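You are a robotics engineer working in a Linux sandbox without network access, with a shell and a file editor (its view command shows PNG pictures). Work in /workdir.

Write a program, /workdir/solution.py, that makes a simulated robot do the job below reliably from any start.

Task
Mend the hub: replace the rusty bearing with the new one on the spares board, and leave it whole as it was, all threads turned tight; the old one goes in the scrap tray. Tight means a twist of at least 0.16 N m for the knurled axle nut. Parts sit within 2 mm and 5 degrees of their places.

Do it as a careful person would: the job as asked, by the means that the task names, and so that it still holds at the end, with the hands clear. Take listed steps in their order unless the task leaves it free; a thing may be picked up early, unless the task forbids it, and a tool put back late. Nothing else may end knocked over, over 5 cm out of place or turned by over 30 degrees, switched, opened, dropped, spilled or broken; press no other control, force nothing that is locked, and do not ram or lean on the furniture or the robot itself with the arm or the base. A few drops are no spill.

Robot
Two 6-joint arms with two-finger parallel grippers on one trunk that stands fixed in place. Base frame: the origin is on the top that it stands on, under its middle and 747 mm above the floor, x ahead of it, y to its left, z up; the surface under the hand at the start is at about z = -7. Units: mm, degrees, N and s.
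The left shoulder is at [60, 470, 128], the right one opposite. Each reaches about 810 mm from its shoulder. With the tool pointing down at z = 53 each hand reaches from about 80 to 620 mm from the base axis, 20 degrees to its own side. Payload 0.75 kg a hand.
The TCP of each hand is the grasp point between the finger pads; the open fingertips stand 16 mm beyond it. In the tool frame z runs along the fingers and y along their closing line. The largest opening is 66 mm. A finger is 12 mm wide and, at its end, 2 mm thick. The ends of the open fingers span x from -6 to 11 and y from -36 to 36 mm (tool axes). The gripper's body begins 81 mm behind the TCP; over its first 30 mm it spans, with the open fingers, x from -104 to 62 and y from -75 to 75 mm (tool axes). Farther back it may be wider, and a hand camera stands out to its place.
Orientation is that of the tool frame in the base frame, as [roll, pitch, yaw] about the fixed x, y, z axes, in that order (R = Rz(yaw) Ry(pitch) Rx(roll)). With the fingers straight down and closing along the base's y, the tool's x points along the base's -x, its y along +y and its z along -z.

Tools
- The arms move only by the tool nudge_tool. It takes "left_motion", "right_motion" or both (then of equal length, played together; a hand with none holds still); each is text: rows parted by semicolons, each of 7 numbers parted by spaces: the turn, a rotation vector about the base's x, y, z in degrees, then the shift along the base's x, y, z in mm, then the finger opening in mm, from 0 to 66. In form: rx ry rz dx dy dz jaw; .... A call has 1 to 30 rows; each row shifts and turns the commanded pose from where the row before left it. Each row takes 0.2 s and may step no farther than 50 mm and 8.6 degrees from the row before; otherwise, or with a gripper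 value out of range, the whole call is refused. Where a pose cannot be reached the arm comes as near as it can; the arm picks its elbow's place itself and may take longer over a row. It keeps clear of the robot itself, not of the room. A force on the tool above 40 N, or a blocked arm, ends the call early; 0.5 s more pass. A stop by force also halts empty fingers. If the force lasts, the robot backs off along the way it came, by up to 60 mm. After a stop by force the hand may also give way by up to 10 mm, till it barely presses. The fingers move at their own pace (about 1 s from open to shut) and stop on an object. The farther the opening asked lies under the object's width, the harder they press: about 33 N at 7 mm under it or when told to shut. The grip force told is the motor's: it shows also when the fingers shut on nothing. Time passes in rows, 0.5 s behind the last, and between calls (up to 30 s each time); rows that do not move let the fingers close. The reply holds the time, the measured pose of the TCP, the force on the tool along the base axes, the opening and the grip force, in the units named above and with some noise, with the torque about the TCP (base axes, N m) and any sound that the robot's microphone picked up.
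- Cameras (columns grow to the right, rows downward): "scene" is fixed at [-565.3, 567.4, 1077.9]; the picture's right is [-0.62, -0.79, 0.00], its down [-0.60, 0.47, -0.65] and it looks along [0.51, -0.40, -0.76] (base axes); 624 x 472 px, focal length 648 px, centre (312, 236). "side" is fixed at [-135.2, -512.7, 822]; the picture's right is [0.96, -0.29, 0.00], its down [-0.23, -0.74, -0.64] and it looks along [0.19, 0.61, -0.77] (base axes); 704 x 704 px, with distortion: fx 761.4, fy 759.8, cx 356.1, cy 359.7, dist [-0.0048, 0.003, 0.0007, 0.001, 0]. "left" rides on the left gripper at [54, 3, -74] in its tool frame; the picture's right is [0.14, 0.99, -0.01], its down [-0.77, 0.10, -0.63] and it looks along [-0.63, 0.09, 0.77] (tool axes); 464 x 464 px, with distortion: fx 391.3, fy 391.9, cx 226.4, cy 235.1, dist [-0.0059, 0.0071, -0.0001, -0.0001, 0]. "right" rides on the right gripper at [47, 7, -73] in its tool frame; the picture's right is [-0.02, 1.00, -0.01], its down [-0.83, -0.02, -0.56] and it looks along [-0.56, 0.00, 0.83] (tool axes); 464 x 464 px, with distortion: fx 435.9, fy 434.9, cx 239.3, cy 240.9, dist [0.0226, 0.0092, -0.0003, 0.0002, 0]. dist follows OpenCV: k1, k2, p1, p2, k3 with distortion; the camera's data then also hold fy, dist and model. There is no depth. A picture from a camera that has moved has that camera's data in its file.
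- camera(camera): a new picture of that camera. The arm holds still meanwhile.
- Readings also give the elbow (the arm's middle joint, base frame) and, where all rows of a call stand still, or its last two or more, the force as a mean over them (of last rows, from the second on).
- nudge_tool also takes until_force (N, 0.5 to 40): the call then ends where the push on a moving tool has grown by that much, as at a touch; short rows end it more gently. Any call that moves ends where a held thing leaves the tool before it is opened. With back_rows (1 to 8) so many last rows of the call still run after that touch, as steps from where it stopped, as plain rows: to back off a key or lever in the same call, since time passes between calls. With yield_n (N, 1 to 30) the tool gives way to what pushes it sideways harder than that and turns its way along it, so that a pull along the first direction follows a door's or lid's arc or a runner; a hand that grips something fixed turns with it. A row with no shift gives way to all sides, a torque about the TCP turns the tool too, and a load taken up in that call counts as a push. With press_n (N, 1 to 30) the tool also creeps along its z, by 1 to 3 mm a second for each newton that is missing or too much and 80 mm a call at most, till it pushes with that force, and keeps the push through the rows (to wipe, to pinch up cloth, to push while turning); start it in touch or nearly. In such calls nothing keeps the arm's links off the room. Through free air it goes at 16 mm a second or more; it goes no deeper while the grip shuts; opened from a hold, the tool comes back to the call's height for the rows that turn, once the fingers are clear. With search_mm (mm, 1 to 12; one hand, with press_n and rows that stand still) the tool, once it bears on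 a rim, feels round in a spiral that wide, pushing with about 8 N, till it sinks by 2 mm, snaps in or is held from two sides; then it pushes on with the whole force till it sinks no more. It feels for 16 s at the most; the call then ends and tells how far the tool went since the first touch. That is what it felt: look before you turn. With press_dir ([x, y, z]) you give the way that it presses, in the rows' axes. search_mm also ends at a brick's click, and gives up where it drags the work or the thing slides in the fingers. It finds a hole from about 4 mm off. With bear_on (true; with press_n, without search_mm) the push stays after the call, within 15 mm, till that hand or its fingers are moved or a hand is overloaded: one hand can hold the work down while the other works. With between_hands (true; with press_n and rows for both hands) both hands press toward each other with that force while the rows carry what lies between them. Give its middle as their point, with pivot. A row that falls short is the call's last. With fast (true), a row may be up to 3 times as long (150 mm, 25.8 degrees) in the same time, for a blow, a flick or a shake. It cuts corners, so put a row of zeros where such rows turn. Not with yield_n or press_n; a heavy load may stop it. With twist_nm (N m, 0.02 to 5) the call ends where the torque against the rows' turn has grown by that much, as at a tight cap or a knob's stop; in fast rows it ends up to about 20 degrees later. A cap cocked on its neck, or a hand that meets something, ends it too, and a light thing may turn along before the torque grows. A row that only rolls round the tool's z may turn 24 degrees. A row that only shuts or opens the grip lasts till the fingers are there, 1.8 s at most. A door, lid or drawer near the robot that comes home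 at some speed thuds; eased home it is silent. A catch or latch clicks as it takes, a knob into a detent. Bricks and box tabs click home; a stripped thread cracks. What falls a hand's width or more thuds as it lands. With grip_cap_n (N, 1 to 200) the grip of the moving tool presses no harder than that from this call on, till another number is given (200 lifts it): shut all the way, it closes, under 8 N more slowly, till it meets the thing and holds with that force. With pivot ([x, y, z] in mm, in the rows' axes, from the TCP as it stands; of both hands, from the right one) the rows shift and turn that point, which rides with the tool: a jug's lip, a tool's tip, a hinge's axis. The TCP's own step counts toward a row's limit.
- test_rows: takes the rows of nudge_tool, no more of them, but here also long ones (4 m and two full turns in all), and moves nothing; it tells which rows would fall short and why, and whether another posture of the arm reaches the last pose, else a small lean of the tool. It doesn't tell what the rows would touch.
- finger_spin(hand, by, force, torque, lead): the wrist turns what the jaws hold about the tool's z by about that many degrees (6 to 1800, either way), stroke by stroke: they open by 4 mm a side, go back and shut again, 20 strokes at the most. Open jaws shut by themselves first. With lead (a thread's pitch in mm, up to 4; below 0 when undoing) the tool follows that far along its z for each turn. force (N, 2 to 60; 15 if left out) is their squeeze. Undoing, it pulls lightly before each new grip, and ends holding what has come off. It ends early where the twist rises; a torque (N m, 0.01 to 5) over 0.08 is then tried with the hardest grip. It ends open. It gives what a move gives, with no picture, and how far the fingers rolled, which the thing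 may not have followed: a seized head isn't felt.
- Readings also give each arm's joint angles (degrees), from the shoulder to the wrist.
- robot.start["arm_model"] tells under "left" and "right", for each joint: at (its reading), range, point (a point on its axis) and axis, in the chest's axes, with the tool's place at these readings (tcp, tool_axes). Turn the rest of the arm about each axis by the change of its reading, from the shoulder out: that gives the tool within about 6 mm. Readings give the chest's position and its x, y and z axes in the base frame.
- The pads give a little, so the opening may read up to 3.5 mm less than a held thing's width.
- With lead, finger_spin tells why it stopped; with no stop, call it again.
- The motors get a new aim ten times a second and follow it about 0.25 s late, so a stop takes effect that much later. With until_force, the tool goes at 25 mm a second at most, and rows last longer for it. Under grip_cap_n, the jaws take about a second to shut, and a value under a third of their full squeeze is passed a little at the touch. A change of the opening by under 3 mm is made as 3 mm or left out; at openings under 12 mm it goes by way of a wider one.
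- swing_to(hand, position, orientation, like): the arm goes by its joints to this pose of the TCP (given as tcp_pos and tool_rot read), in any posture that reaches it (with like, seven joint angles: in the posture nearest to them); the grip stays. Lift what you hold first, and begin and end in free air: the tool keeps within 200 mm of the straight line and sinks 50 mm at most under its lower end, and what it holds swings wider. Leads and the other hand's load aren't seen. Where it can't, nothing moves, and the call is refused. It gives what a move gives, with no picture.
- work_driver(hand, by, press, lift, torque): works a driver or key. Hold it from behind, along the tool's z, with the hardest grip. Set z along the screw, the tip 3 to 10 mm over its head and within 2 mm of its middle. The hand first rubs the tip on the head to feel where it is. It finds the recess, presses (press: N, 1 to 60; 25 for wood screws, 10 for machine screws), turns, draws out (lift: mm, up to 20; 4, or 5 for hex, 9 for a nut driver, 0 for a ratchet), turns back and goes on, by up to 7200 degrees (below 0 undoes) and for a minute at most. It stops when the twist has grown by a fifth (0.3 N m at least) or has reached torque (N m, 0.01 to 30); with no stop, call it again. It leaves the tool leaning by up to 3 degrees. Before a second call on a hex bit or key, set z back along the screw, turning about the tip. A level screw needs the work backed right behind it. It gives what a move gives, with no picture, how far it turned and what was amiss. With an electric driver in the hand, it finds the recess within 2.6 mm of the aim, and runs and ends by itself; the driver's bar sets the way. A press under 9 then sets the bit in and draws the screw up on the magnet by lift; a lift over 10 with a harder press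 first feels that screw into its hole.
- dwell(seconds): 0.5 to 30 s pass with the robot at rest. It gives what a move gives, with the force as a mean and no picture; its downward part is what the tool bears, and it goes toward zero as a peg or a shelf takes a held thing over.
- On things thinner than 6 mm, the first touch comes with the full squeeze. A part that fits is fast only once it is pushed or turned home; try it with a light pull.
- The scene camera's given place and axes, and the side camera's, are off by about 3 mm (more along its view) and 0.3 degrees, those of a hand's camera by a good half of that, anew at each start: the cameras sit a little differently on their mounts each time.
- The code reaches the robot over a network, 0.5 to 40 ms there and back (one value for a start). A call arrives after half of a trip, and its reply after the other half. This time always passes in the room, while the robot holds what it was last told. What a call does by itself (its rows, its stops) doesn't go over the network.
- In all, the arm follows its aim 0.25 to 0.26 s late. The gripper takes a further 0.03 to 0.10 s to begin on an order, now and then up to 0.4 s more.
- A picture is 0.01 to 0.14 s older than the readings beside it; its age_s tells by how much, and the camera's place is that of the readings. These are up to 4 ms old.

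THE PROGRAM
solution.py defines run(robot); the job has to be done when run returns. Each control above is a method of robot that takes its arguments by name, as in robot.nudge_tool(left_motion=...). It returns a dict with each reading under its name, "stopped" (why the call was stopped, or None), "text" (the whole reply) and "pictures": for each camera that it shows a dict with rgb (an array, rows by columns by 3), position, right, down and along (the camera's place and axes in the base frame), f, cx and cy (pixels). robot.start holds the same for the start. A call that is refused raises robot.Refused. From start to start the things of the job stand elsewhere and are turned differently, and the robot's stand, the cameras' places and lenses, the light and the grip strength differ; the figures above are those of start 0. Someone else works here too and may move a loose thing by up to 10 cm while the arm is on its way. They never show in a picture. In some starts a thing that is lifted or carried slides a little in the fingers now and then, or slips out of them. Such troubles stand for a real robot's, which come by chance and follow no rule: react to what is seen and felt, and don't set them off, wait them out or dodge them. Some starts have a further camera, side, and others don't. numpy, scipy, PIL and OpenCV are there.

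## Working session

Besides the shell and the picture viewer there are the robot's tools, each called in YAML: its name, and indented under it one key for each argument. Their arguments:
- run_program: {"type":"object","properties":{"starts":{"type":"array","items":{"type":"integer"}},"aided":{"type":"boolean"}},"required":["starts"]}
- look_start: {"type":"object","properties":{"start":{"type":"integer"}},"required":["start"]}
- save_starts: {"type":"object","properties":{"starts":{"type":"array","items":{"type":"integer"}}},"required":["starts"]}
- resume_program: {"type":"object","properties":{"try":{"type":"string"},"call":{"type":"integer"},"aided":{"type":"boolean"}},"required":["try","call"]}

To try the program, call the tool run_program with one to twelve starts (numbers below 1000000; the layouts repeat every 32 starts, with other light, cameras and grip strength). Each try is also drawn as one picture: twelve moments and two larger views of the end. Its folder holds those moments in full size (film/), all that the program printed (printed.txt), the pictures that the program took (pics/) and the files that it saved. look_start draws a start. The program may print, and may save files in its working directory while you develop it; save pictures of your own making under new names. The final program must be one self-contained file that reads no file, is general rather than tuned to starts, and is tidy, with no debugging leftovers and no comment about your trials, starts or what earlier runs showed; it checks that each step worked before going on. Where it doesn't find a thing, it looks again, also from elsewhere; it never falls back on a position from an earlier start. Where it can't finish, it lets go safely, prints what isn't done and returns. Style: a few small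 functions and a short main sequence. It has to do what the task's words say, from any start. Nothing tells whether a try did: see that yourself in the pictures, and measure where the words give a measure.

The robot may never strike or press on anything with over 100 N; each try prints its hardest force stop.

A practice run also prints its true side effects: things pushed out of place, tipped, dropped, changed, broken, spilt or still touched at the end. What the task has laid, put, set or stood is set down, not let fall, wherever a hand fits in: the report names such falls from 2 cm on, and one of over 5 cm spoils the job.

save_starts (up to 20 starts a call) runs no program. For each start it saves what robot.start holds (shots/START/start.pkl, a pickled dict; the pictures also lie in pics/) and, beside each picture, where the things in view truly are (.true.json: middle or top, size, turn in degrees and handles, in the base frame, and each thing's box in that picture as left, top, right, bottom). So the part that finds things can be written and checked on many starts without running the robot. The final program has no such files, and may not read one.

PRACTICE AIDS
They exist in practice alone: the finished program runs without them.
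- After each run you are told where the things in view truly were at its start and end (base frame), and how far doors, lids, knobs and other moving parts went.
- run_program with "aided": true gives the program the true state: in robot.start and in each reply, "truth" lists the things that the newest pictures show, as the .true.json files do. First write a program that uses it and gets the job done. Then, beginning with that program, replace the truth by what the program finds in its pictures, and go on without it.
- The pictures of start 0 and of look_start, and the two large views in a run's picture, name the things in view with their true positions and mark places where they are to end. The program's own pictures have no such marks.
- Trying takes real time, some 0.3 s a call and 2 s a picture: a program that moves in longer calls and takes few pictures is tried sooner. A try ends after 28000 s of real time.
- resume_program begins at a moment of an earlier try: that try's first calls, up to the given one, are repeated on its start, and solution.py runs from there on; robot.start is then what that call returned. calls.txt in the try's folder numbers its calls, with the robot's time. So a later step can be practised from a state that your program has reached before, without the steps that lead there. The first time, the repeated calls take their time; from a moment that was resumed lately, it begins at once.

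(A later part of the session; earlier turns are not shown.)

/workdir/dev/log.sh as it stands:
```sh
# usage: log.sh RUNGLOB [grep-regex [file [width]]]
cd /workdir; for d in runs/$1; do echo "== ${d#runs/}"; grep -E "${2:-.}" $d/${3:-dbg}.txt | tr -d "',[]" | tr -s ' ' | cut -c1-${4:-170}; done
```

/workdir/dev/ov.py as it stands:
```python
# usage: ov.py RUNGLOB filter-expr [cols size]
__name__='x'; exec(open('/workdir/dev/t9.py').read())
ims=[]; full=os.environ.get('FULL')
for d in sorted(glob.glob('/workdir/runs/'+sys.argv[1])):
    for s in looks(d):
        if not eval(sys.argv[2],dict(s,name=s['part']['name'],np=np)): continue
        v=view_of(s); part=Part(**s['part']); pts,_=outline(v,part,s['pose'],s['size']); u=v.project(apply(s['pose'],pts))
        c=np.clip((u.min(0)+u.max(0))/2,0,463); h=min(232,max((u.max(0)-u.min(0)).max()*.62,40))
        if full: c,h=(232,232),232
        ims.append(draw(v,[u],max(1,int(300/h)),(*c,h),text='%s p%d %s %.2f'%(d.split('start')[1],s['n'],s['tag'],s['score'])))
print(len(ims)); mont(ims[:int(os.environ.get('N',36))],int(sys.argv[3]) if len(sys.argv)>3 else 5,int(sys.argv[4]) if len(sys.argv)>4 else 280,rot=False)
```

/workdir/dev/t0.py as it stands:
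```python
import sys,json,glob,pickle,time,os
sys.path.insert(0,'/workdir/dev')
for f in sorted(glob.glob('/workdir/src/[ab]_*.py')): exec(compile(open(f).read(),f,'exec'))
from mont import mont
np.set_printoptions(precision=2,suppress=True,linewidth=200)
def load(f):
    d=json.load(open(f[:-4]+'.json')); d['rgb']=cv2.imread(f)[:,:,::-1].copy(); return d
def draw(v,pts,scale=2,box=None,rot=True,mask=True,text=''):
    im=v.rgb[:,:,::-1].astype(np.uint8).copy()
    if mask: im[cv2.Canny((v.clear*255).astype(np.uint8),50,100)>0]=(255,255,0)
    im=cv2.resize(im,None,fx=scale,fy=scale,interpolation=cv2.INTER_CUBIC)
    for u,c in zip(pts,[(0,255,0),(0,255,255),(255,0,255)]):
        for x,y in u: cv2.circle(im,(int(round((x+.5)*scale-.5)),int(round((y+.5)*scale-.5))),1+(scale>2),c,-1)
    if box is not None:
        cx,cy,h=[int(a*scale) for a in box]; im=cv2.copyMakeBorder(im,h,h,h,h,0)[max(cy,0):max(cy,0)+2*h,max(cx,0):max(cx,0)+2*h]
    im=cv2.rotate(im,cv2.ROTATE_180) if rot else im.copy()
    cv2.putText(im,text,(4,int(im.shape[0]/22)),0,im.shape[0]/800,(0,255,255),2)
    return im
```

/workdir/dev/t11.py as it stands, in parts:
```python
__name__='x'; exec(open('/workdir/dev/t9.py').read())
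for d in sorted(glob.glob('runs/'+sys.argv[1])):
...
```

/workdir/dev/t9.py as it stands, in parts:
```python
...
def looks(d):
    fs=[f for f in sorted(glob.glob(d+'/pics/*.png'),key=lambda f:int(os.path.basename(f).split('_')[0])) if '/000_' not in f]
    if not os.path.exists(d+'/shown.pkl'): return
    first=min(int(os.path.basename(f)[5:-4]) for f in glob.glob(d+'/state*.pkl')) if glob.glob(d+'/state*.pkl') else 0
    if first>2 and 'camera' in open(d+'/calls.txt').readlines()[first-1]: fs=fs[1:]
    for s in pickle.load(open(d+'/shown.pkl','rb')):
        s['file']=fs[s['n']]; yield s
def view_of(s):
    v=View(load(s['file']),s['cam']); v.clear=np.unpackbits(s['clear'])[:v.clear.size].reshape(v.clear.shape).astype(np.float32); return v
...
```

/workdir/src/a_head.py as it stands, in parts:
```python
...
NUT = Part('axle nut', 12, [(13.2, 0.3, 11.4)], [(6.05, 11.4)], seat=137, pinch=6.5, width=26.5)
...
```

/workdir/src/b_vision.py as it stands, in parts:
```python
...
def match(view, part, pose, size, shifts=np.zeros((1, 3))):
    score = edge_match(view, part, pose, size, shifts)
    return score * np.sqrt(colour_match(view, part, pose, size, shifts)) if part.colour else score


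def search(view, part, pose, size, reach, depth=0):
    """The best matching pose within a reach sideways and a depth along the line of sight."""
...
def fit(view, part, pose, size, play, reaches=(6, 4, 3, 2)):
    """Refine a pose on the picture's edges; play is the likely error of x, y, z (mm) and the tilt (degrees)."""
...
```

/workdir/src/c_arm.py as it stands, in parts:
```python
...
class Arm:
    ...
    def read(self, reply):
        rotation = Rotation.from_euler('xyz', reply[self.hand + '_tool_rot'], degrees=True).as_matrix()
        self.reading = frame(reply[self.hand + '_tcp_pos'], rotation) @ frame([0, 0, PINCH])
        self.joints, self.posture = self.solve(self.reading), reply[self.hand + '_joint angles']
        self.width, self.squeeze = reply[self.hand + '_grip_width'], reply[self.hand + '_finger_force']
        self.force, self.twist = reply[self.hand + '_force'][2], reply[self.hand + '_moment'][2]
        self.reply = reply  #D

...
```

run_program:
  starts: [3,4,8,10,12,17,24,30]
  aided: true

```text
start 3: the program ran to its end; ended at 1181 s after 911 calls; force stops 0; side effects: none; picture: runs/039_start3/film.png
truly, at the start (base frame, mm): axle stand middle [148.0, -17.0, 72.0], turned -107.0 degrees; bearing middle [126.0, -285.0, -1.0], turned -73.0 degrees; hub shell middle [148.0, -17.0, 84.0], turned -107.0 degrees; bearing middle [148.0, -17.0, 119.0], turned -107.0 degrees; dust cap middle [148.0, -17.0, 131.0], turned -107.0 degrees; knurled axle nut middle [148.0, -17.0, 147.0], turned -99.0 degrees; scrap tray top [90.0, 241.0, -2.0], turned 91.0 degrees; hub leaflet middle [381.0, -22.0, 126.0], turned -91.0 degrees; orange t-shirt middle [441.0, 346.0, 26.0], its own corners (two of the hem, then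 the upper outer ends) [[447.0, 432.0, -5.0], [447.0, 353.0, -5.0], [334.0, 322.0, -5.0], [526.0, 384.0, -5.0]], the middle of its top edge [393.0, 265.0, -4.0], 21% lying open; scrap tray middle [90.0, 241.0, 4.0], turned -89.0 degrees
truly, at the end (base frame, mm): axle stand middle [148.0, -17.0, 72.0], turned -108.0 degrees; hub shell middle [148.0, -17.0, 84.0], turned -109.0 degrees; bearing middle [148.0, -17.0, 119.0], turned -109.0 degrees; dust cap middle [148.0, -16.0, 131.0], turned -117.0 degrees; knurled axle nut middle [148.0, -17.0, 145.0], turned 170.0 degrees; rusty bearing middle [78.0, 244.0, 3.0], turned -110.0 degrees; scrap tray top [85.0, 240.0, -2.0], turned 91.0 degrees; orange t-shirt middle [441.0, 346.0, 26.0], its own corners (two of the hem, then the upper outer ends) [[447.0, 432.0, -5.0], [447.0, 353.0, -5.0], [334.0, 322.0, -5.0], [526.0, 384.0, -5.0]], the middle of its top edge [393.0, 265.0, -4.0], 21% lying open; scrap tray middle [85.0, 240.0, 4.0], turned -89.0 degrees
The hub is mended, and the rusty bearing is in the scrap tray.

start 4: the program ran to its end; ended at 541 s after 376 calls; force stops 1, the hardest at 44 N; side effects: none; picture: runs/039_start4/film.png
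truly, at the start (base frame, mm): axle stand middle [128.0, -162.0, 73.0], turned -11.0 degrees; bearing middle [147.0, -337.0, 7.0], turned 35.0 degrees; hub shell middle [128.0, -162.0, 86.0], turned -11.0 degrees; bearing middle [128.0, -162.0, 122.0], turned -11.0 degrees; dust cap middle [128.0, -162.0, 134.0], turned -11.0 degrees; knurled axle nut middle [128.0, -162.0, 152.0], turned 68.0 degrees; scrap tray top [114.0, 152.0, -3.0], turned 50.0 degrees; orange t-shirt middle [398.0, 435.0, 26.0], its own corners (two of the hem, then the upper outer ends) [[379.0, 519.0, -5.0], [401.0, 443.0, -5.0], [301.0, 382.0, -6.0], [469.0, 495.0, -6.0]], the middle of its top edge [374.0, 344.0, -5.0], 21% lying open; spares board middle [157.0, -305.0, -2.0], turned -72.0 degrees; hub leaflet middle [419.0, -3.0, 126.0], turned -77.0 degrees
truly, at the end (base frame, mm): axle stand middle [128.0, -162.0, 73.0], turned -11.0 degrees; bearing middle [147.0, -337.0, 7.0], turned 35.0 degrees; hub shell middle [128.0, -162.0, 86.0], turned -28.0 degrees; bearing middle [128.0, -162.0, 122.0], turned -28.0 degrees; dust cap middle [260.0, -119.0, 0.0], turned -16.0 degrees; knurled axle nut middle [205.0, -51.0, 0.0], turned 25.0 degrees; scrap tray top [114.0, 152.0, -3.0], turned 50.0 degrees; spares board middle [157.0, -305.0, -2.0], turned -72.0 degrees
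Stopped because the hub shell is no longer where it was. Not done: remove hub shell, remove spacer tube, remove rusty bearing, mount new bearing, mount spacer tube, mount hub shell, mount dust cap, mount axle nut.

start 8: the program ran to its end; ended at 679 s after 538 calls; force stops 0; side effects: none; picture: runs/039_start8/film.png
truly, at the start (base frame, mm): axle stand middle [159.0, 177.0, 76.0], turned 146.0 degrees; bearing middle [9.0, 315.0, 12.0], turned 94.0 degrees; hub shell middle [159.0, 177.0, 89.0], turned 146.0 degrees; bearing middle [159.0, 177.0, 124.0], turned 146.0 degrees; dust cap middle [159.0, 177.0, 136.0], turned 146.0 degrees; knurled axle nut middle [159.0, 177.0, 152.0], turned -22.0 degrees; scrap tray top [73.0, -161.0, 2.0], turned -107.0 degrees; spares board middle [34.0, 309.0, 3.0], turned 80.0 degrees
truly, at the end (base frame, mm): axle stand middle [159.0, 177.0, 76.0], turned 146.0 degrees; bearing middle [9.0, 315.0, 12.0], turned 94.0 degrees; spacer tube middle [242.0, 77.0, 28.0], turned 152.0 degrees; hub shell middle [-83.0, 179.0, 32.0], turned 100.0 degrees; bearing middle [-83.0, 180.0, 67.0], turned 100.0 degrees; dust cap middle [11.0, 158.0, 5.0], turned 117.0 degrees; knurled axle nut middle [178.0, 43.0, 5.0], turned -60.0 degrees; rusty bearing middle [80.0, -168.0, 8.0], turned -171.0 degrees; scrap tray top [72.0, -162.0, 2.0], turned -107.0 degrees
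Stopped because the left arm was stopped on its way. Not done: mount new bearing, mount spacer tube, mount hub shell, mount dust cap, mount axle nut.

start 10: the program ran to its end; ended at 186 s after 118 calls; force stops 0; side effects: none; picture: runs/039_start10/film.png
truly, at the start (base frame, mm): axle stand middle [208.0, -99.0, 71.0], turned -67.0 degrees; hub shell middle [208.0, -99.0, 83.0], turned -67.0 degrees; bearing middle [174.0, -292.0, 6.0], turned 74.0 degrees; dust cap middle [208.0, -99.0, 130.0], turned -67.0 degrees; knurled axle nut middle [208.0, -99.0, 147.0], turned -162.0 degrees; rusty bearing middle [208.0, -99.0, 118.0], turned -67.0 degrees; scrap tray top [59.0, 264.0, -3.0], turned 67.0 degrees; orange t-shirt middle [283.0, 512.0, 25.0], its own corners (two of the hem, then the upper outer ends) [[252.0, 593.0, -6.0], [285.0, 521.0, -6.0], [196.0, 446.0, -6.0], [344.0, 583.0, -6.0]], the middle of its top edge [274.0, 419.0, -5.0], 21% lying open; spares board middle [149.0, -263.0, -3.0], turned -82.0 degrees; hub leaflet middle [389.0, 93.0, 125.0], turned -74.0 degrees
truly, at the end (base frame, mm): axle stand middle [208.0, -99.0, 71.0], turned -67.0 degrees; hub shell middle [208.0, -99.0, 83.0], turned -67.0 degrees; bearing middle [174.0, -292.0, 6.0], turned 74.0 degrees; dust cap middle [208.0, -99.0, 130.0], turned -67.0 degrees; knurled axle nut middle [208.0, -99.0, 147.0], turned -162.0 degrees; rusty bearing middle [208.0, -99.0, 118.0], turned -67.0 degrees; scrap tray top [59.0, 264.0, -3.0], turned 67.0 degrees; orange t-shirt middle [283.0, 512.0, 25.0], its own corners (two of the hem, then the upper outer ends) [[252.0, 593.0, -6.0], [285.0, 521.0, -6.0], [196.0, 446.0, -6.0], [344.0, 583.0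, -6.0]], the middle of its top edge [274.0, 419.0, -5.0], 21% lying open; hub leaflet middle [389.0, 93.0, 125.0], turned -74.0 degrees; spares board middle [149.0, -263.0, -3.0], turned -82.0 degrees
Stopped because the nut is not seen on the axle. Not done: remove axle nut, remove dust cap, inspect_bearings, mount dust cap, mount axle nut.

start 12: the program ran to its end; ended at 962 s after 712 calls; force stops 0; side effects: none; picture: runs/039_start12/film.png
truly, at the start (base frame, mm): axle stand middle [205.0, -134.0, 67.0], turned 95.0 degrees; hub shell middle [205.0, -134.0, 78.0], turned 95.0 degrees; bearing middle [103.0, 250.0, 9.0], turned -104.0 degrees; dust cap middle [205.0, -134.0, 120.0], turned 95.0 degrees; knurled axle nut middle [205.0, -134.0, 133.0], turned 95.0 degrees; rusty bearing middle [205.0, -134.0, 109.0], turned 95.0 degrees; scrap tray top [14.0, -218.0, 0.0], turned -108.0 degrees; spares board middle [123.0, 258.0, 0.0], turned 73.0 degrees
truly, at the end (base frame, mm): axle stand middle [204.0, -135.0, 67.0], turned 99.0 degrees; hub shell middle [204.0, -135.0, 78.0], turned 96.0 degrees; bearing middle [204.0, -135.0, 109.0], turned -36.0 degrees; dust cap middle [204.0, -135.0, 120.0], turned 97.0 degrees; knurled axle nut middle [204.0, -135.0, 133.0], turned 120.0 degrees; rusty bearing middle [19.0, -223.0, 5.0], turned 49.0 degrees; scrap tray top [14.0, -218.0, 0.0], turned -108.0 degrees; spares board middle [123.0, 257.0, 0.0], turned 73.0 degrees
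The hub is mended, and the rusty bearing is in the scrap tray.

start 17: the program ran to its end; ended at 516 s after 322 calls; force stops 6, the hardest at 52 N; side effects: none; picture: runs/039_start17/film.png
truly, at the start (base frame, mm): axle stand middle [69.0, -148.0, 70.0], turned -99.0 degrees; hub shell middle [69.0, -148.0, 81.0], turned -99.0 degrees; bearing middle [181.0, -376.0, 11.0], turned -157.0 degrees; dust cap middle [69.0, -148.0, 123.0], turned -99.0 degrees; knurled axle nut middle [69.0, -148.0, 138.0], turned 126.0 degrees; rusty bearing middle [69.0, -148.0, 112.0], turned -99.0 degrees; scrap tray top [193.0, 141.0, 3.0], turned 77.0 degrees; orange t-shirt middle [488.0, 369.0, 32.0], its own corners (two of the hem, then the upper outer ends) [[483.0, 456.0, 1.0], [493.0, 377.0, 1.0], [385.0, 333.0, 0.0], [568.0, 418.0, 0.0]], the middle of its top edge [451.0, 283.0, 1.0], 21% lying open; spares board middle [156.0, -331.0, 3.0], turned -106.0 degrees; hub leaflet middle [463.0, -97.0, 132.0], turned -104.0 degrees
truly, at the end (base frame, mm): axle stand middle [69.0, -147.0, 70.0], turned -99.0 degrees; bearing middle [69.0, -147.0, 50.0], turned -90.0 degrees; hub shell middle [69.0, -147.0, 81.0], turned -88.0 degrees; bearing middle [181.0, -376.0, 11.0], turned -157.0 degrees; dust cap middle [259.0, -123.0, 6.0], turned -123.0 degrees; knurled axle nut middle [200.0, -178.0, 5.0], turned 137.0 degrees; rusty bearing middle [69.0, -147.0, 112.0], turned -88.0 degrees; scrap tray top [193.0, 141.0, 3.0], turned 77.0 degrees; orange t-shirt middle [488.0, 369.0, 32.0], its own corners (two of the hem, then the upper outer ends) [[483.0, 456.0, 1.0], [493.0, 377.0, 1.0], [385.0, 333.0, 0.0], [568.0, 418.0, 0.0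]], the middle of its top edge [451.0, 283.0, 1.0], 21% lying open; spares board middle [156.0, -331.0, 3.0], turned -106.0 degrees; hub leaflet middle [463.0, -97.0, 132.0], turned -104.0 degrees; scrap tray middle [193.0, 141.0, 10.0], turned -103.0 degrees
Stopped because the left arm was stopped on its way. Not done: remove rusty bearing, mount new bearing, mount dust cap, mount axle nut.

start 24: the program ran to its end; ended at 1172 s after 1037 calls; force stops 0; side effects: none; picture: runs/039_start24/film.png
truly, at the start (base frame, mm): axle stand middle [68.0, -141.0, 70.0], turned -122.0 degrees; bearing middle [223.0, -225.0, 8.0], turned -33.0 degrees; hub shell middle [68.0, -141.0, 82.0], turned -122.0 degrees; bearing middle [68.0, -141.0, 115.0], turned -122.0 degrees; dust cap middle [68.0, -141.0, 126.0], turned -122.0 degrees; knurled axle nut middle [68.0, -141.0, 140.0], turned 132.0 degrees; scrap tray top [135.0, 258.0, 0.0], turned 52.0 degrees; orange t-shirt middle [416.0, 481.0, 28.0], its own corners (two of the hem, then the upper outer ends) [[397.0, 566.0, -2.0], [419.0, 490.0, -3.0], [320.0, 428.0, -3.0], [487.0, 542.0, -3.0]], the middle of its top edge [393.0, 390.0, -2.0], 21% lying open; spares board middle [188.0, -258.0, 0.0], turned -102.0 degrees; scrap tray middle [135.0, 258.0, 6.0], turned -128.0 degrees
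truly, at the end (base frame, mm): axle stand middle [68.0, -142.0, 70.0], turned -122.0 degrees; bearing middle [284.0, -202.0, 1.0], turned -27.0 degrees; spacer tube middle [254.0, -61.0, 24.0], turned -150.0 degrees; hub shell middle [169.0, 20.0, 28.0], turned -133.0 degrees; bearing middle [169.0, 20.0, 61.0], turned -133.0 degrees; dust cap middle [231.0, -134.0, 3.0], turned -149.0 degrees; knurled axle nut middle [182.0, -70.0, 2.0], turned 38.0 degrees; rusty bearing middle [137.0, 262.0, 5.0], turned -47.0 degrees; scrap tray top [135.0, 258.0, 0.0], turned 52.0 degrees; orange t-shirt middle [416.0, 481.0, 28.0], its own corners (two of the hem, then the upper outer ends) [[397.0, 566.0, -2.0], [419.0, 490.0, -3.0], [320.0, 428.0, -3.0], [487.0, 542.0, -3.0]], the middle of its top edge [393.0, 390.0, -2.0], 21% lying open; spares board middle [188.0, -258.0, 0.0], turned -102.0 degrees; scrap tray middle [135.0, 258.0, 6.0], turned -128.0 degrees
Stopped because the new bearing does not go on the axle. Not done: mount new bearing, mount spacer tube, mount hub shell, mount dust cap, mount axle nut.

start 30: the program ran to its end; ended at 962 s after 702 calls; force stops 0; side effects: none; picture: runs/039_start30/film.png
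truly, at the start (base frame, mm): axle stand middle [104.0, 110.0, 76.0], turned -94.0 degrees; hub shell middle [104.0, 110.0, 89.0], turned -94.0 degrees; bearing middle [110.0, -240.0, 8.0], turned -99.0 degrees; dust cap middle [104.0, 110.0, 137.0], turned -94.0 degrees; knurled axle nut middle [104.0, 110.0, 151.0], turned -94.0 degrees; rusty bearing middle [104.0, 110.0, 124.0], turned -94.0 degrees; scrap tray top [179.0, 278.0, -1.0], turned 103.0 degrees; scrap tray middle [179.0, 278.0, 6.0], turned -77.0 degrees; orange t-shirt middle [466.0, 463.0, 28.0], its own corners (two of the hem, then the upper outer ends) [[460.0, 550.0, -3.0], [470.0, 471.0, -3.0], [363.0, 426.0, -3.0], [545.0, 512.0, -3.0]], the middle of its top edge [428.0, 377.0, -2.0], 21% lying open; spares board middle [127.0, -239.0, -1.0], turned -82.0 degrees; hub leaflet middle [441.0, -19.0, 128.0], turned -109.0 degrees
truly, at the end (base frame, mm): axle stand middle [104.0, 109.0, 76.0], turned -94.0 degrees; hub shell middle [104.0, 109.0, 89.0], turned -96.0 degrees; bearing middle [104.0, 109.0, 124.0], turned -37.0 degrees; dust cap middle [104.0, 110.0, 137.0], turned -91.0 degrees; knurled axle nut middle [104.0, 109.0, 151.0], turned 171.0 degrees; rusty bearing middle [173.0, 284.0, 5.0], turned -115.0 degrees; scrap tray top [179.0, 278.0, -1.0], turned 103.0 degrees; orange t-shirt middle [466.0, 463.0, 28.0], its own corners (two of the hem, then the upper outer ends) [[460.0, 550.0, -3.0], [470.0, 471.0, -3.0], [363.0, 426.0, -3.0], [545.0, 512.0, -3.0]], the middle of its top edge [428.0, 377.0, -2.0], 21% lying open; scrap tray middle [179.0, 278.0, 6.0], turned -77.0 degrees; spares board middle [126.0, -232.0, -1.0], turned -82.0 degrees
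The hub is mended, and the rusty bearing is in the scrap tray.
```

```bash
cd /workdir; bash dev/log.sh '039*' 'TROUB|!|size|Error|after press|nut end' dbg 200 | grep -v 'torque grew' | head -90
```

```text
== 039_start10
24/37 size 1.050 1.054 leaflet array( 0.93 -10.4 )
61/104 TROUBLE the nut is not seen on the axle | remove:1346 take_off:1081 unscrew:1201 grip_nut:1167
71/119 TROUBLE the nut is not seen on the axle | remove:1346 take_off:1081 unscrew:1201 grip_nut:1167
81/134 TROUBLE the nut is not seen on the axle | remove:1346 take_off:1081 unscrew:1201 grip_nut:1167
91/148 TROUBLE the nut is not seen on the axle | remove:1346 take_off:1081 unscrew:1201 grip_nut:1167
101/163 TROUBLE the nut is not seen on the axle | remove:1346 take_off:1081 unscrew:1201 grip_nut:1167
111/178 TROUBLE the nut is not seen on the axle | remove:1346 take_off:1081 unscrew:1201 grip_nut:1167
== 039_start12
24/36 size 0.953 0.953 leaflet array(-6.35 10.39)
81/124 ! right stopped in row 7 (right hand): the held thing left the tool; the commanded pose is now the measured one 193.29 -117.98 140.51 -1.9 -0.7 -0.2
81/124 TROUBLE the right arm was stopped on its way | remove:1346 take_off:1081 unscrew:1206 roll:490 play:421
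107/155 ! right stopped in row 7 (right hand): the held thing left the tool; the commanded pose is now the measured one 193.34 -118.67 141.75 -1.4 -0.2 0.2
107/155 TROUBLE the right arm was stopped on its way | remove:1346 take_off:1081 unscrew:1206 roll:490 play:421
477/644 after press 0.29910682383889764 23.1
635/839 TROUBLE the fingers missed the nut | mount:1355 screw_down:1250 grip_nut:1173
703/952 nut end 0.959587188475183
== 039_start17
24/39 size 0.947 0.953 leaflet 
211/296 ! left stopped in row 2 (left hand): the force on the tool passed its limit at 51 N (the readings are from after the stop); the commanded pose is now the measured one 71.71 -143.61 72.55 0.8 -
211/296 TROUBLE the left arm was stopped on its way | remove:1346 take_off:1084 hold_shell:1056 play:421
231/337 ! left stopped in row 2 (left hand): the force on the tool passed its limit at 52 N (the readings are from after the stop); the commanded pose is now the measured one 70.03 -144.23 72.19 -0.3 
231/337 TROUBLE the left arm was stopped on its way | remove:1346 take_off:1084 hold_shell:1056 play:421
251/378 ! left stopped in row 2 (left hand): the force on the tool passed its limit at 52 N (the readings are from after the stop); the commanded pose is now the measured one 70.67 -143.87 72.05 1.3 -
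251/378 TROUBLE the left arm was stopped on its way | remove:1346 take_off:1084 hold_shell:1056 play:421
271/419 ! left stopped in row 2 (left hand): the force on the tool passed its limit at 52 N (the readings are from after the stop); the commanded pose is now the measured one 70.28 -143.93 72.81 0.7 -
271/419 TROUBLE the left arm was stopped on its way | remove:1346 take_off:1084 hold_shell:1056 play:421
291/460 ! left stopped in row 2 (left hand): the force on the tool passed its limit at 49 N (the readings are from after the stop); the commanded pose is now the measured one 70.36 -144.22 72.07 -0.6 
291/460 TROUBLE the left arm was stopped on its way | remove:1346 take_off:1084 hold_shell:1056 play:421
311/501 ! left stopped in row 2 (left hand): the force on the tool passed its limit at 50 N (the readings are from after the stop); the commanded pose is now the measured one 70.28 -144.27 72.08 1.2 -
311/501 TROUBLE the left arm was stopped on its way | remove:1346 take_off:1084 hold_shell:1056 play:421
== 039_start24
24/37 size 0.991 1.0 leaflet 
567/719 TROUBLE the new bearing does not go on the axle | mount:1353 slide_on:1130 enter:1123
650/798 TROUBLE the new bearing does not go on the axle | mount:1353 slide_on:1130 enter:1123
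736/880 TROUBLE the new bearing does not go on the axle | mount:1353 slide_on:1130 enter:1123
822/963 TROUBLE the new bearing does not go on the axle | mount:1353 slide_on:1130 enter:1123
913/1049 TROUBLE the new bearing does not go on the axle | mount:1353 slide_on:1130 enter:1123
1004/1135 TROUBLE the new bearing does not go on the axle | mount:1353 slide_on:1130 enter:1123
== 039_start3
24/41 size 1.055 1.054 leaflet array( 0. -10.)
186/268 ! right "right hand out of reach approached as far as the arm can: row 12 (row 12: the arm would meet the robots body; short by 6.0 mm and 1.0 degrees)" 12.56 -125.16 115.17 -1.8 12.9 0.1
186/268 TROUBLE the right arm was stopped on its way | remove:1347 park:984 set_down:938 travel:634 play:421
690/885 after press 0.0019403620779883113 27.0
760/970 TROUBLE the fingers missed the axle nut | mount:1353 start_nut:1240 over_axle:1097 fetch:978 pick_up:928 grasp:891
900/1170 nut end 0.7001675698988379
== 039_start30
24/36 size 1.075 1.088 leaflet array(6.43 5.73)
260/366 ! left stopped in row 9 (left hand): the held thing left the tool; the commanded pose is now the measured one 107.67 106.74 142.23 0.5 -0.4 3.3
260/366 TROUBLE the left arm was stopped on its way | remove:1346 take_off:1087 twist_out:1071 roll:490 play:421
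510/708 after press 0.026927766882636206 28.0
693/953 nut end 0.8272793848396987
== 039_start4
24/39 size 1.077 1.081 leaflet array(-0.54 -3.12)
268/345 ! right stopped in row 2 (right hand): the held thing left the tool; the commanded pose is now the measured one 130.01 -154.36 152.93 1.0 0.7 0.6
268/345 TROUBLE the right arm was stopped on its way | remove:1346 take_off:1088 lift_clear:1014 creep:464 move:453 play:421
322/444 ! right stopped in row 6 (right hand): the force on the tool passed its limit at 44 N (the readings are from after the stop); the commanded pose is now the measured one 136.24 -557.36 210.27 2
329/462 TROUBLE the hub shell is no longer where it was | remove:1347 park:983 fetch:978 pick_up:925
339/479 TROUBLE the hub shell is no longer where it was | remove:1347 park:983 fetch:978 pick_up:925
349/496 TROUBLE the hub shell is no longer where it was | remove:1347 park:983 fetch:978 pick_up:925
359/514 TROUBLE the hub shell is no longer where it was | remove:1347 park:983 fetch:978 pick_up:925
369/531 TROUBLE the hub shell is no longer where it was | remove:1347 park:983 fetch:978 pick_up:925
== 039_start8
24/38 size 1.052 1.054 leaflet 
467/593 ! left "left hand out of reach approached as far as the arm can: row 2 (row 2: the arm would meet the robots body; short by 4.0 mm and 0.0 degrees)" -7.8 339.06 51.79 -8.1 0.5 6.4
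467/593 TROUBLE the left arm was stopped on its way | mount:1353 slide_on:1129 over_axle:1097 fetch:975 pick_up:928 grasp:885 move:453 play:421
479/607 ! left "left hand out of reach approached as far as the arm can: row 6 (row 6: the arm would meet the robots body; short by 7.0 mm and 0.0 degrees)" 0.43 327.65 40.65 -8.3 -0.3 6.8
479/607 TROUBLE the left arm was stopped on its way | mount:1353 slide_on:1129 over_axle:1097 fetch:975 pick_up:928 grasp:885 move:453 play:421
491/620 ! left "left hand out of reach approached as far as the arm can: row 6 (row 6: the arm would meet the robots body; short by 7.0 mm and 0.0 degrees)" 0.39 327.88 40.54 -8.8 -0.5 5.8
491/620 TROUBLE the left arm was stopped on its way | mount:1353 slide_on:1129 over_axle:1097 fetch:975 pick_up:928 grasp:885 move:453 play:421
503/633 ! left "left hand out of reach approached as far as the arm can: row 6 (row 6: the arm would meet the robots body; short by 7.0 mm and 0.0 degrees)" 0.24 328.23 40.21 -6.2 -0.4 7.0
503/633 TROUBLE the left arm was stopped on its way | mount:1353 slide_on:1129 over_axle:1097 fetch:975 pick_up:928 grasp:885 move:453 play:421
515/647 ! left "left hand out of reach approached as far as the arm can: row 5 (row 5: the arm would meet the robots body; short by 4.0 mm and 0.0 degrees)" 0.22 328.52 41.36 -5.6 -1.2 6.4
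515/647 TROUBLE the left arm was stopped on its way | mount:1353 slide_on:1129 over_axle:1097 fetch:975 pick_up:928 grasp:885 move:453 play:421
527/660 ! left "left hand out of reach approached as far as the arm can: row 6 (row 6: the arm would meet the robots body; short by 8.0 mm and 0.0 degrees)" 0.51 327.7 39.61 -6.2 -1.4 7.6
527/660 TROUBLE the left arm was stopped on its way | mount:1353 slide_on:1129 over_axle:1097 fetch:975 pick_up:928 grasp:885 move:453 play:421
```

```bash
cd /workdir; bash dev/log.sh '039_start10' '^(5[5-9]|6[0-9]|71)/' all 150 | grep -v travel; bash dev/log.sh '039_start4' '^(2[5-9][0-9]|3[0-2][0-9])/' all 170 | cut -c1-170| grep -v 'travel' | head -32; python3 dev/ov.py '039_start10' 'tag in("hub","axle") and n<24' 4 340
```

```text
== 039_start10
55/96 gauge 3.7265842057262972 48.8
56/98 STEP remove axle nut (axle st 208 -99 71 0) (knurled 208 -99 147 0)
58/100 see hub hub shell 179.84 -75.11 57.05 0.2 0.2 0.51 p21
61/104 see hub hub shell 180.24 -75.59 57.28 0.1 0.2 0.19 p22
61/104 TROUBLE the nut is not seen on the axle | remove:1346 take_off:1081 unscrew:1201 grip_nut:1167
65/108 STEP remove axle nut (axle st 208 -99 71 0) (knurled 208 -99 147 0)
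68/115 see hub hub shell 179.8 -74.9 57.07 0.2 0.2 0.5 p23
71/119 see hub hub shell 180.22 -75.57 57.26 0.2 0.3 0.23 p24
71/119 TROUBLE the nut is not seen on the axle | remove:1346 take_off:1081 unscrew:1201 grip_nut:1167
== 039_start4
259/335 creep 1 35.7/6 24.3/6 16.8/6 10.2/5 6.7/6 4.5/5 3.7/7 1.8/6 0.7/2 0.1/4 aim 3.9 -0.29 0.31 trim 0.3 0.3 -0.3 0.1 -0.1 0.5
261/337 grasp hub shell 42.3 33.2 f 7.1 0.54 0.52 66.64
262/337 see hand hub shell 129.33 -155.4 58.33 0.2 0.5 0.87 scores 0.87 0.79 0.46 0.58 slid 1.15 -0.07 0.29 -0.06 0.62 0. free 1.18 -0.04 0.3 -0.09 0.64 0. p36
268/345 ! right stopped in row 2 (right hand): the held thing left the tool; the commanded pose is now the measured one 130.01 -154.36 152.93 1.0 0.7 0.6
268/345 TROUBLE the right arm was stopped on its way | remove:1346 take_off:1088 lift_clear:1014 creep:464 move:453 play:421
277/356 see hub axle 134.47 -123.82 -0.05 0.1 0.1 0.4 p37
279/359 see hub axle 109.17 -120.43 -0.01 -0. 0.2 0.44 p38
281/362 see hub axle 139.14 -143.61 -0.12 -0. -0.1 0.44 p39
286/371 see hub axle 119.56 -108.29 -0.06 0.2 0.1 0.44 p42
288/374 see hub axle 141.6 -137.93 0.09 0.4 0.3 0.15 p43
290/376 see hub axle 142.71 -122.26 -0.12 -0.3 0.1 0.44 p44
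292/378 see hub axle 128.7 -141.78 -0.09 0.1 -0.3 0.29 p45
294/380 see hub axle 134.49 -120.59 -0.04 -0.1 0. 0.48 p46
296/383 see hub axle 131.66 -143.24 -0.08 -0. -0.2 0.37 p47
298/388 see hub axle 164.36 -319.09 -0.09 -0.1 0.3 0.35 p48
300/391 see hub axle 157.54 -350.73 0. 0. 0.2 0.06 p49
302/395 see hub axle 120.68 -158.86 0. -0.1 -0.1 0.1 p50
304/399 see hub axle 372.74 -145.19 -0.16 -0.5 0.1 0.44 p51
306/402 see hub axle 376.23 -148.17 -0.06 -0.3 -0. 0.31 p52
308/405 see hub axle 196.42 -52.39 0. -0.1 -0.1 0.3 p53
310/412 see hub axle 103.32 -356.35 0.03 -0. -0. 0.22 p54
312/418 see hub axle 375.76 -153.21 -0. -0. -0.3 0.31 p55
314/423 see hub axle 23.24 -17.21 -0.09 0.2 -0.2 0.21 p56
316/427 see hub axle 343.03 -24.01 -0.05 -0. -0.5 0.19 p57
318/433 see hub axle 162.82 -346.32 -0.05 -0.4 -0.2 0.47 p58
320/436 see hub axle 162.7 -346.68 0.16 -0.3 0.1 0.16 p59
322/444 ! right stopped in row 6 (right hand): the force on the tool passed its limit at 44 N (the readings are from after the stop); the commanded pose is now the measur
322/444 STEP remove hub shell (axle st 128 -162 73 0) (hub she 128 -162 86 0)
325/451 see loose hub shell 141.17 -108.86 8.51 -0.1 -0.1 0.25 scores 0.25 0.02 -0.06 -0.03 -0.02 0.02 -0.05 p60
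327/457 see loose hub shell 112.79 -125.58 13.89 -0.1 0.2 0.43 scores 0.43 0.02 0.01 0.06 0.06 0.09 0.1 p61
329/462 see loose hub shell 128.81 -136.3 6.4 -0. 0. 0.12 scores 0.12 -0.04 0.06 -0. -0.07 -0.03 -0.07 p62
4
```

View /workdir/tmp/m.png

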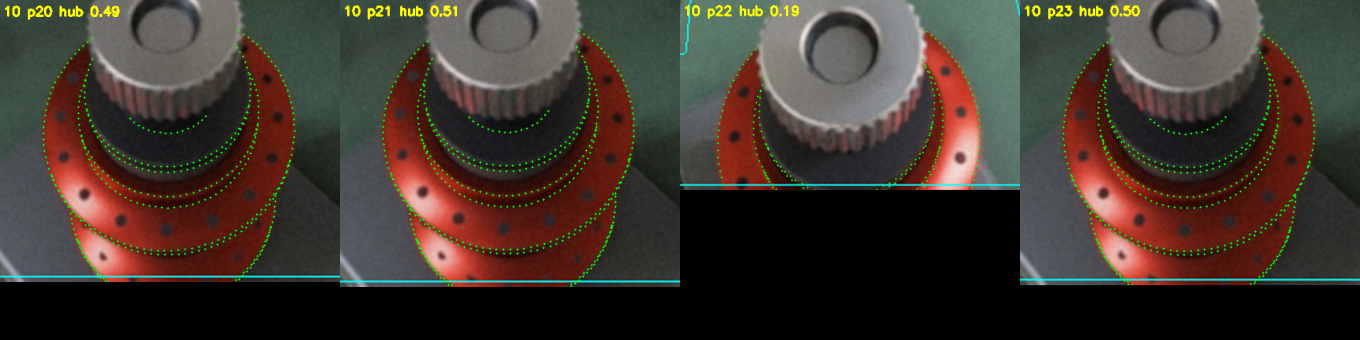

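```bash
cd /workdir && bash dev/log.sh '039_start12' '^(7[5-9]|8[01]|10[0-7]|63[0-5])/' all 130 | grep -vE 'travel|TROUB|see hub'; bash dev/log.sh '039_start30' '^(24[6-9]|25[0-9]|260)/' all 120 | grep -vE 'travel|TROUB'; bash dev/log.sh '039_start24' '^(4[7-9][0-9]|5[0-6][0-9])/' all 150 | grep -E 'enter|see h|grasp'; bash dev/log.sh '039_start3' '^(7[45][0-9]|760)/' all 150 | grep -vE 'travel|TROUB|see hub|mounted'; python3 dev/ov.py '039_start24' 'tag in("hub","hand") and name in ("axle","new bearing") and n>58' 5 280 >/dev/null; N=5 python3 dev/ov.py '039_start24' 'tag in("hub","hand") and name in ("axle","new bearing") and n>62' 5 280
```

```text
== 039_start12
78/120 creep 1 27.4/6 23.5/5 19.8/6 15.2/5 11.7/5 8.4/5 5.3/5 1.7/4 1.7/5 2.0/5 0.5/5 -1.4/6 aim -1.1 0.39 0.21 trim 0.3 0.2 -0.3 
80/122 nut 2.7 205.63 -119.38 -0.28 0.57 4.84 24.0 15.7 (axle st 205 -134 67 0) (knurled 205 -134 133 0)
81/124 ! right stopped in row 7 (right hand): the held thing left the tool; the commanded pose is now the measured one 193.29 -117
104/151 creep 1 26.9/2 23.4/6 19.4/6 15.6/6 10.3/5 9.0/5 5.6/5 2.8/6 2.4/4 1.5/5 -0.2/5 aim 0.1 -0.06 0.29 trim 0. -0.1 0.1 0.3 0.
106/153 nut 2.5 204.28 -120.64 -0.49 0.24 5.68 24.4 18.8 (axle st 204 -135 67 0) (knurled 204 -135 133 0)
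107/155 ! right stopped in row 7 (right hand): the held thing left the tool; the commanded pose is now the measured one 193.34 -11
632/836 see axle axle nut 204.3 -121.36 137.56 0. 0. 0.65 lift 7.01 p72
633/838 creep 1 0.3/-1 aim 3.9 0.69 7.09 trim 0.2 0.4 -0.6 -0.3 0.9 -1.1
== 039_start30
251/349 creep 1 30.8/4 19.7/5 14.2/5 8.9/6 6.7/5 3.4/5 2.3/4 1.0/5 -0.2/4 aim 4.0 0.11 0.2 trim 0. 0.3 -0.3 -0.4 0. -0.5
253/352 grasp rusty bearing 33.4 32.8 f 7.0 0.19 0.74 6.67
254/352 see hand rusty bearing 105.58 109.47 121.74 -0.2 0.1 0.77 scores 0.77 0.69 0.6 0.44 slid -0.49 -0.24 1.01 -0.05 
255/354 pull 5 0.41 -0.2 -0.25 -7.1 -0.34 33.4 (hub she 104 109 89 0) (rusty b 103 109 125 0)
256/356 pull 6 0.27 -0.58 0.66 -8.6 0.26 32.9 (hub she 103 109 89 1) (rusty b 103 109 125 0)
257/359 pull 7 0.75 -0.3 1.32 -12.4 -0.28 32.9 (hub she 103 109 89 1) (rusty b 103 109 125 0)
258/361 pull 8 0.31 -0.63 1.84 -13.7 0.28 32.9 (hub she 103 109 89 1) (rusty b 103 109 126 0)
259/364 pull 9 0.71 -0.29 2.94 -14.6 -0.28 32.9 (hub she 103 109 89 1) (rusty b 103 109 127 1)
260/366 ! left stopped in row 9 (left hand): the held thing left the tool; the commanded pose is now the measured one 10
501/654 grasp new bearing 30.7 33.2 f 3.6 0.41 -0.48 7.44
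502/654 see hand new bearing 223.37 -229.91 4.83 -0.1 -0. 0.86 scores 0.86 0.78 0.68 0.68 slid 0.17 0.61 0.23 -0.04 -0. 0. free 0.14 0.61 0.26 -0.06 -
505/660 see hub axle 72.6 -148.04 -0.03 0.1 -0.2 0.68 p56
507/662 see hand new bearing 72.22 -152.4 157.62 0. 0.8 0.81 scores 0.81 0.73 0.63 0.63 slid 0.12 0.06 -0.17 -0.21 0.23 -0. free 0.15 0.07 -0.2 -0.3 0
518/673 enter new bearing 0 left 4.0 -0.9 -0.03
526/680 enter new bearing 1 left 4.1 0.21 -0.49
534/688 enter new bearing 2 left 4.0 -0.14 0.95
542/695 enter new bearing 3 left 4.0 1.25 0.18
551/704 enter new bearing 4 left 4.2 -0.91 -1.35
559/712 enter new bearing 5 left 4.1 0.87 -0.79
567/719 enter new bearing 6 left 4.0 0.68 1.3 
567/719 TROUBLE the new bearing does not go on the axle | mount:1353 slide_on:1130 enter:1123
== 039_start3
741/946 creep 1 14.3/5 10.0/5 7.9/4 4.9/6 3.4/4 2.7/5 0.5/7 0.6/10 0.6/10 0.3/12 aim -2.8 0.34 0.22 trim -0.6 -0.4 0.6 0.4 -0. -0.2
741/946 slid dust cap left 0.3 high -1.7
746/952 see axle dust cap 144.85 -9.83 130.18 -0. 0. 0.83 lift -0.7 p75
746/952 STEP mount axle nut (axle st 148 -17 72 0) (knurled 4 -171 0 0)
748/956 see loose axle nut 3.78 -170.62 7.2 -0. -0. 0.7 scores 0.7 0.59 0.6 0.6 0.46 0.61 0.63 p76
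750/958 see loose axle nut 3.62 -168.53 2.79 -0. -0. 0.65 scores 0.65 0.62 0.52 0.51 0.41 0.52 0.59 p77
758/968 creep 1 15.8/4 9.5/6 6.1/5 3.4/3 2.5/4 1.3/5 0.3/4 aim -1.1 0.83 -0.62 trim -1.1 -0.3 0.3 0.7 0. -1. 
760/970 grasp axle nut 0.0 23.5 f -3.7 0.88 -2.65 8.32
6
```

View /workdir/tmp/m.png

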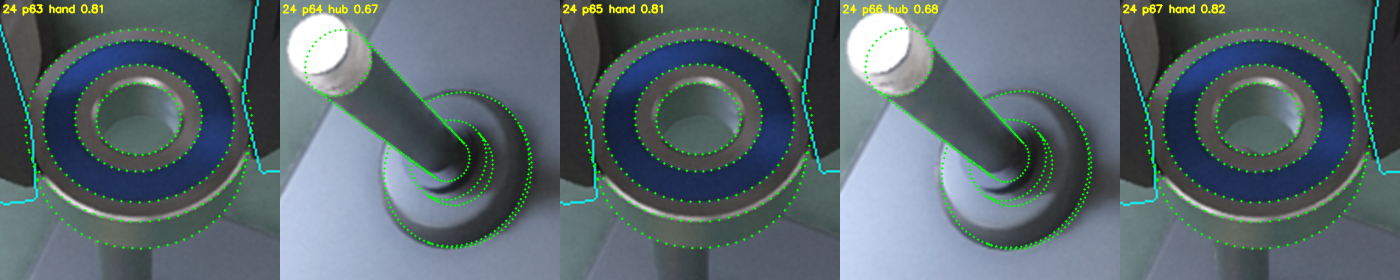

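```bash
cd /workdir && bash dev/log.sh '039_start17' 'bear |helper' all 110 | head -6; bash dev/log.sh '039_start[13][20]' 'bear ' all 70 | head -8; bash dev/log.sh '039_start8' '^(46[0-7]|47[0-9])/' all 130 | grep -E 'travel|see'; bash dev/log.sh '039_start3' '^(18[4-9]|19[0-3]|76[1-9])/' all 130 | grep -E 'travel|STEP|see l'
cat > dev/t15.py <<'EOF'
__name__='x'; exec(open('/workdir/dev/t9.py').read())
np.set_printoptions(precision=2,suppress=True,linewidth=200)
L=[(d,s) for d in sorted(glob.glob('/workdir/runs/03[3469]_*')) for s in looks(d) if s['tag']=='loose' and s['part']['name']=='axle nut' and s['score']>.5]
for r,top,bore in ((13.2,11.4,6.05),(13.5,11.4,6.05),(13.5,11.4,6.3),(13.5,12,6.3),(13.7,12,6.3),(13.5,12,6.6)):
    m=replace(NUT,solids=[(r,0.3,top)],rings=[(bore,top)]); Z=[];S=[]
    for d,s in L:
        v=view_of(s); p=fit(v,m,search(v,m,s['pose'],s['size'],3,12),s['size'],(5,5,5,.3)); Z.append(p[2,3]); S.append(match(v,m,p,s['size'])[0])
    print(r,top,bore,np.round(Z,1),round(np.mean(S),3))
EOF
python3 dev/t15.py; grep -h 'set axle' runs/031_start[016]/dbg.txt runs/039_start{12,3,30}/dbg.txt
```

```text
== 039_start17
24/39 STEP calibrate_helper (axle st 69 -148 70 0)
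206/288 helper sees 0.44 -0.58 -0.72 -63.92 63.98 43.72 -73.28 84.56 110.17
209/294 helper holds 26.6 -0.31 -0.17 -1.06 (axle st 69 -148 70 0)
210/295 bear -10 1.61 1.85 -0.94 3.3 -23.9 21.2 (axle st 69 -148 70 0)
226/329 helper sees 0.41 0.13 -0.6 -63.87 63.35 44.63 -73.26 84.51 110.28
== 039_start10
== 039_start12
301/409 bear -10 -0.1 -0.26 0.6 2.2 -5.6 7.6 (axle st 203 -136 67 0)
302/410 bear -18 -0.51 0.68 -0.8 0.4 -1.7 18.2 (axle st 203 -136 67 0)
303/411 bear -24 -0.8 1.02 -0.95 4.0 -13.6 24.1 (axle st 203 -136 67 0
== 039_start30
235/328 bear -10 0.46 -1.02 -0.59 0.4 3.6 7.4 (axle st 104 110 76 0)
236/329 bear -18 0.4 -2.24 -3.04 0.8 9.4 17.0 (axle st 104 110 76 0)
461/581 see loose rusty bearing 70.49 -159.7 4.25 0.1 -0.1 0.89 scores 0.89 p58
461/581 travel left -47.96 350.54 61.3 -147. -10. 133. 17. 63. -128. room 21 ends 22 32
464/589 see loose new bearing 9.55 325.02 8.26 0. -0. 0.91 scores 0.91 p59
464/589 travel left -11.11 339.03 59.47 -154. -9. 138. 31. 67. -133. room 23 ends 23 5
466/592 see loose new bearing 9.21 325.21 8.22 0.1 -0.1 0.94 scores 0.94 p60
474/600 travel left -35.55 341.48 69.52 -142. -11. 132. 17. 66. -128. room 17 ends 18 6
476/602 see loose new bearing 9.42 324.93 7.99 0. -0. 0.91 scores 0.91 p61
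476/602 travel left -11.25 338.97 59.19 -154. -8. 138. 31. 67. -133. room 19 ends 19 6
478/605 see loose new bearing 9.14 325.32 8.26 0.1 -0. 0.95 scores 0.95 p62
185/265 travel right -76.8 -150.85 58.75 115. 19. 103. -4. 56. 3. room 7 ends 8 19
186/268 TROUBLE the right arm was stopped on its way | remove:1347 park:984 set_down:938 travel:634 play:421
188/270 STEP remove dust cap (axle st 148 -17 72 0) (dust ca 14 -131 106 1)
188/270 travel right -76.8 -150.85 58.75 115. 19. 103. -4. 56. 3. room 9 ends 9 13
767/977 STEP mount axle nut (axle st 148 -17 72 0) (knurled 40 -230 0 0)
767/977 travel right 5.46 -200.32 77.13 105. 4. 117. -4. 57. 5. room 32 ends 32 4
769/978 see loose axle nut 45.59 -221.53 -7.05 -16.8 -11.8 0.6 scores 0.44 0.49 0.48 0.36 0.41 0.35 0.5 p78
769/978 travel right 28.92 -233.25 46.04 120. -0. 132. -32. 47. 91. room 33 ends 33 12
13.2 11.4 6.05 [ 4.9  3.8  7.1  6.6  6.3  4.   4.5  4.9  7.2  0.6 -9.9  3.7  4.3  3.8] 0.681
13.5 11.4 6.05 [  2.5   1.5   4.2   4.1   4.4   1.5   2.1   2.9   3.7  -0.  -12.5   2.7   1.7   1. ] 0.67
13.5 11.4 6.3 [  1.4   0.9   4.    3.5   2.7   0.1   1.2   1.    2.7  -0.3 -11.3   1.4   0.7  -0.7] 0.672
13.5 12 6.3 [  0.8   0.5   3.4   2.9   1.6  -0.3   0.3  -0.1   1.9  -1.2 -12.    0.4  -0.2  -1.6] 0.675
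13.7 12 6.3 [ -0.9  -1.1   1.2   1.   -0.4  -1.9  -1.4  -0.8  -0.1  -2.7 -14.5  -0.5  -1.9  -3.2] 0.673
13.5 12 6.6 [  0.6  -0.3   3.5   2.8   0.6  -1.3  -0.4  -1.2   1.   -2.5 -10.3  -0.   -0.2  -2.5] 0.678
155/228  set axle nut [ 100.89 -146.27    1.5 ]
181/249  set axle nut [ 76.42 156.1    2.63]
167/227  set axle nut [  75.41 -159.87    3.7 ]
239/328  set axle nut [172.65   7.5    0.8 ]
160/236  set axle nut [   4.03 -168.26    2.58]
168/238  set axle nut [237.66  89.01  -0.78]
```

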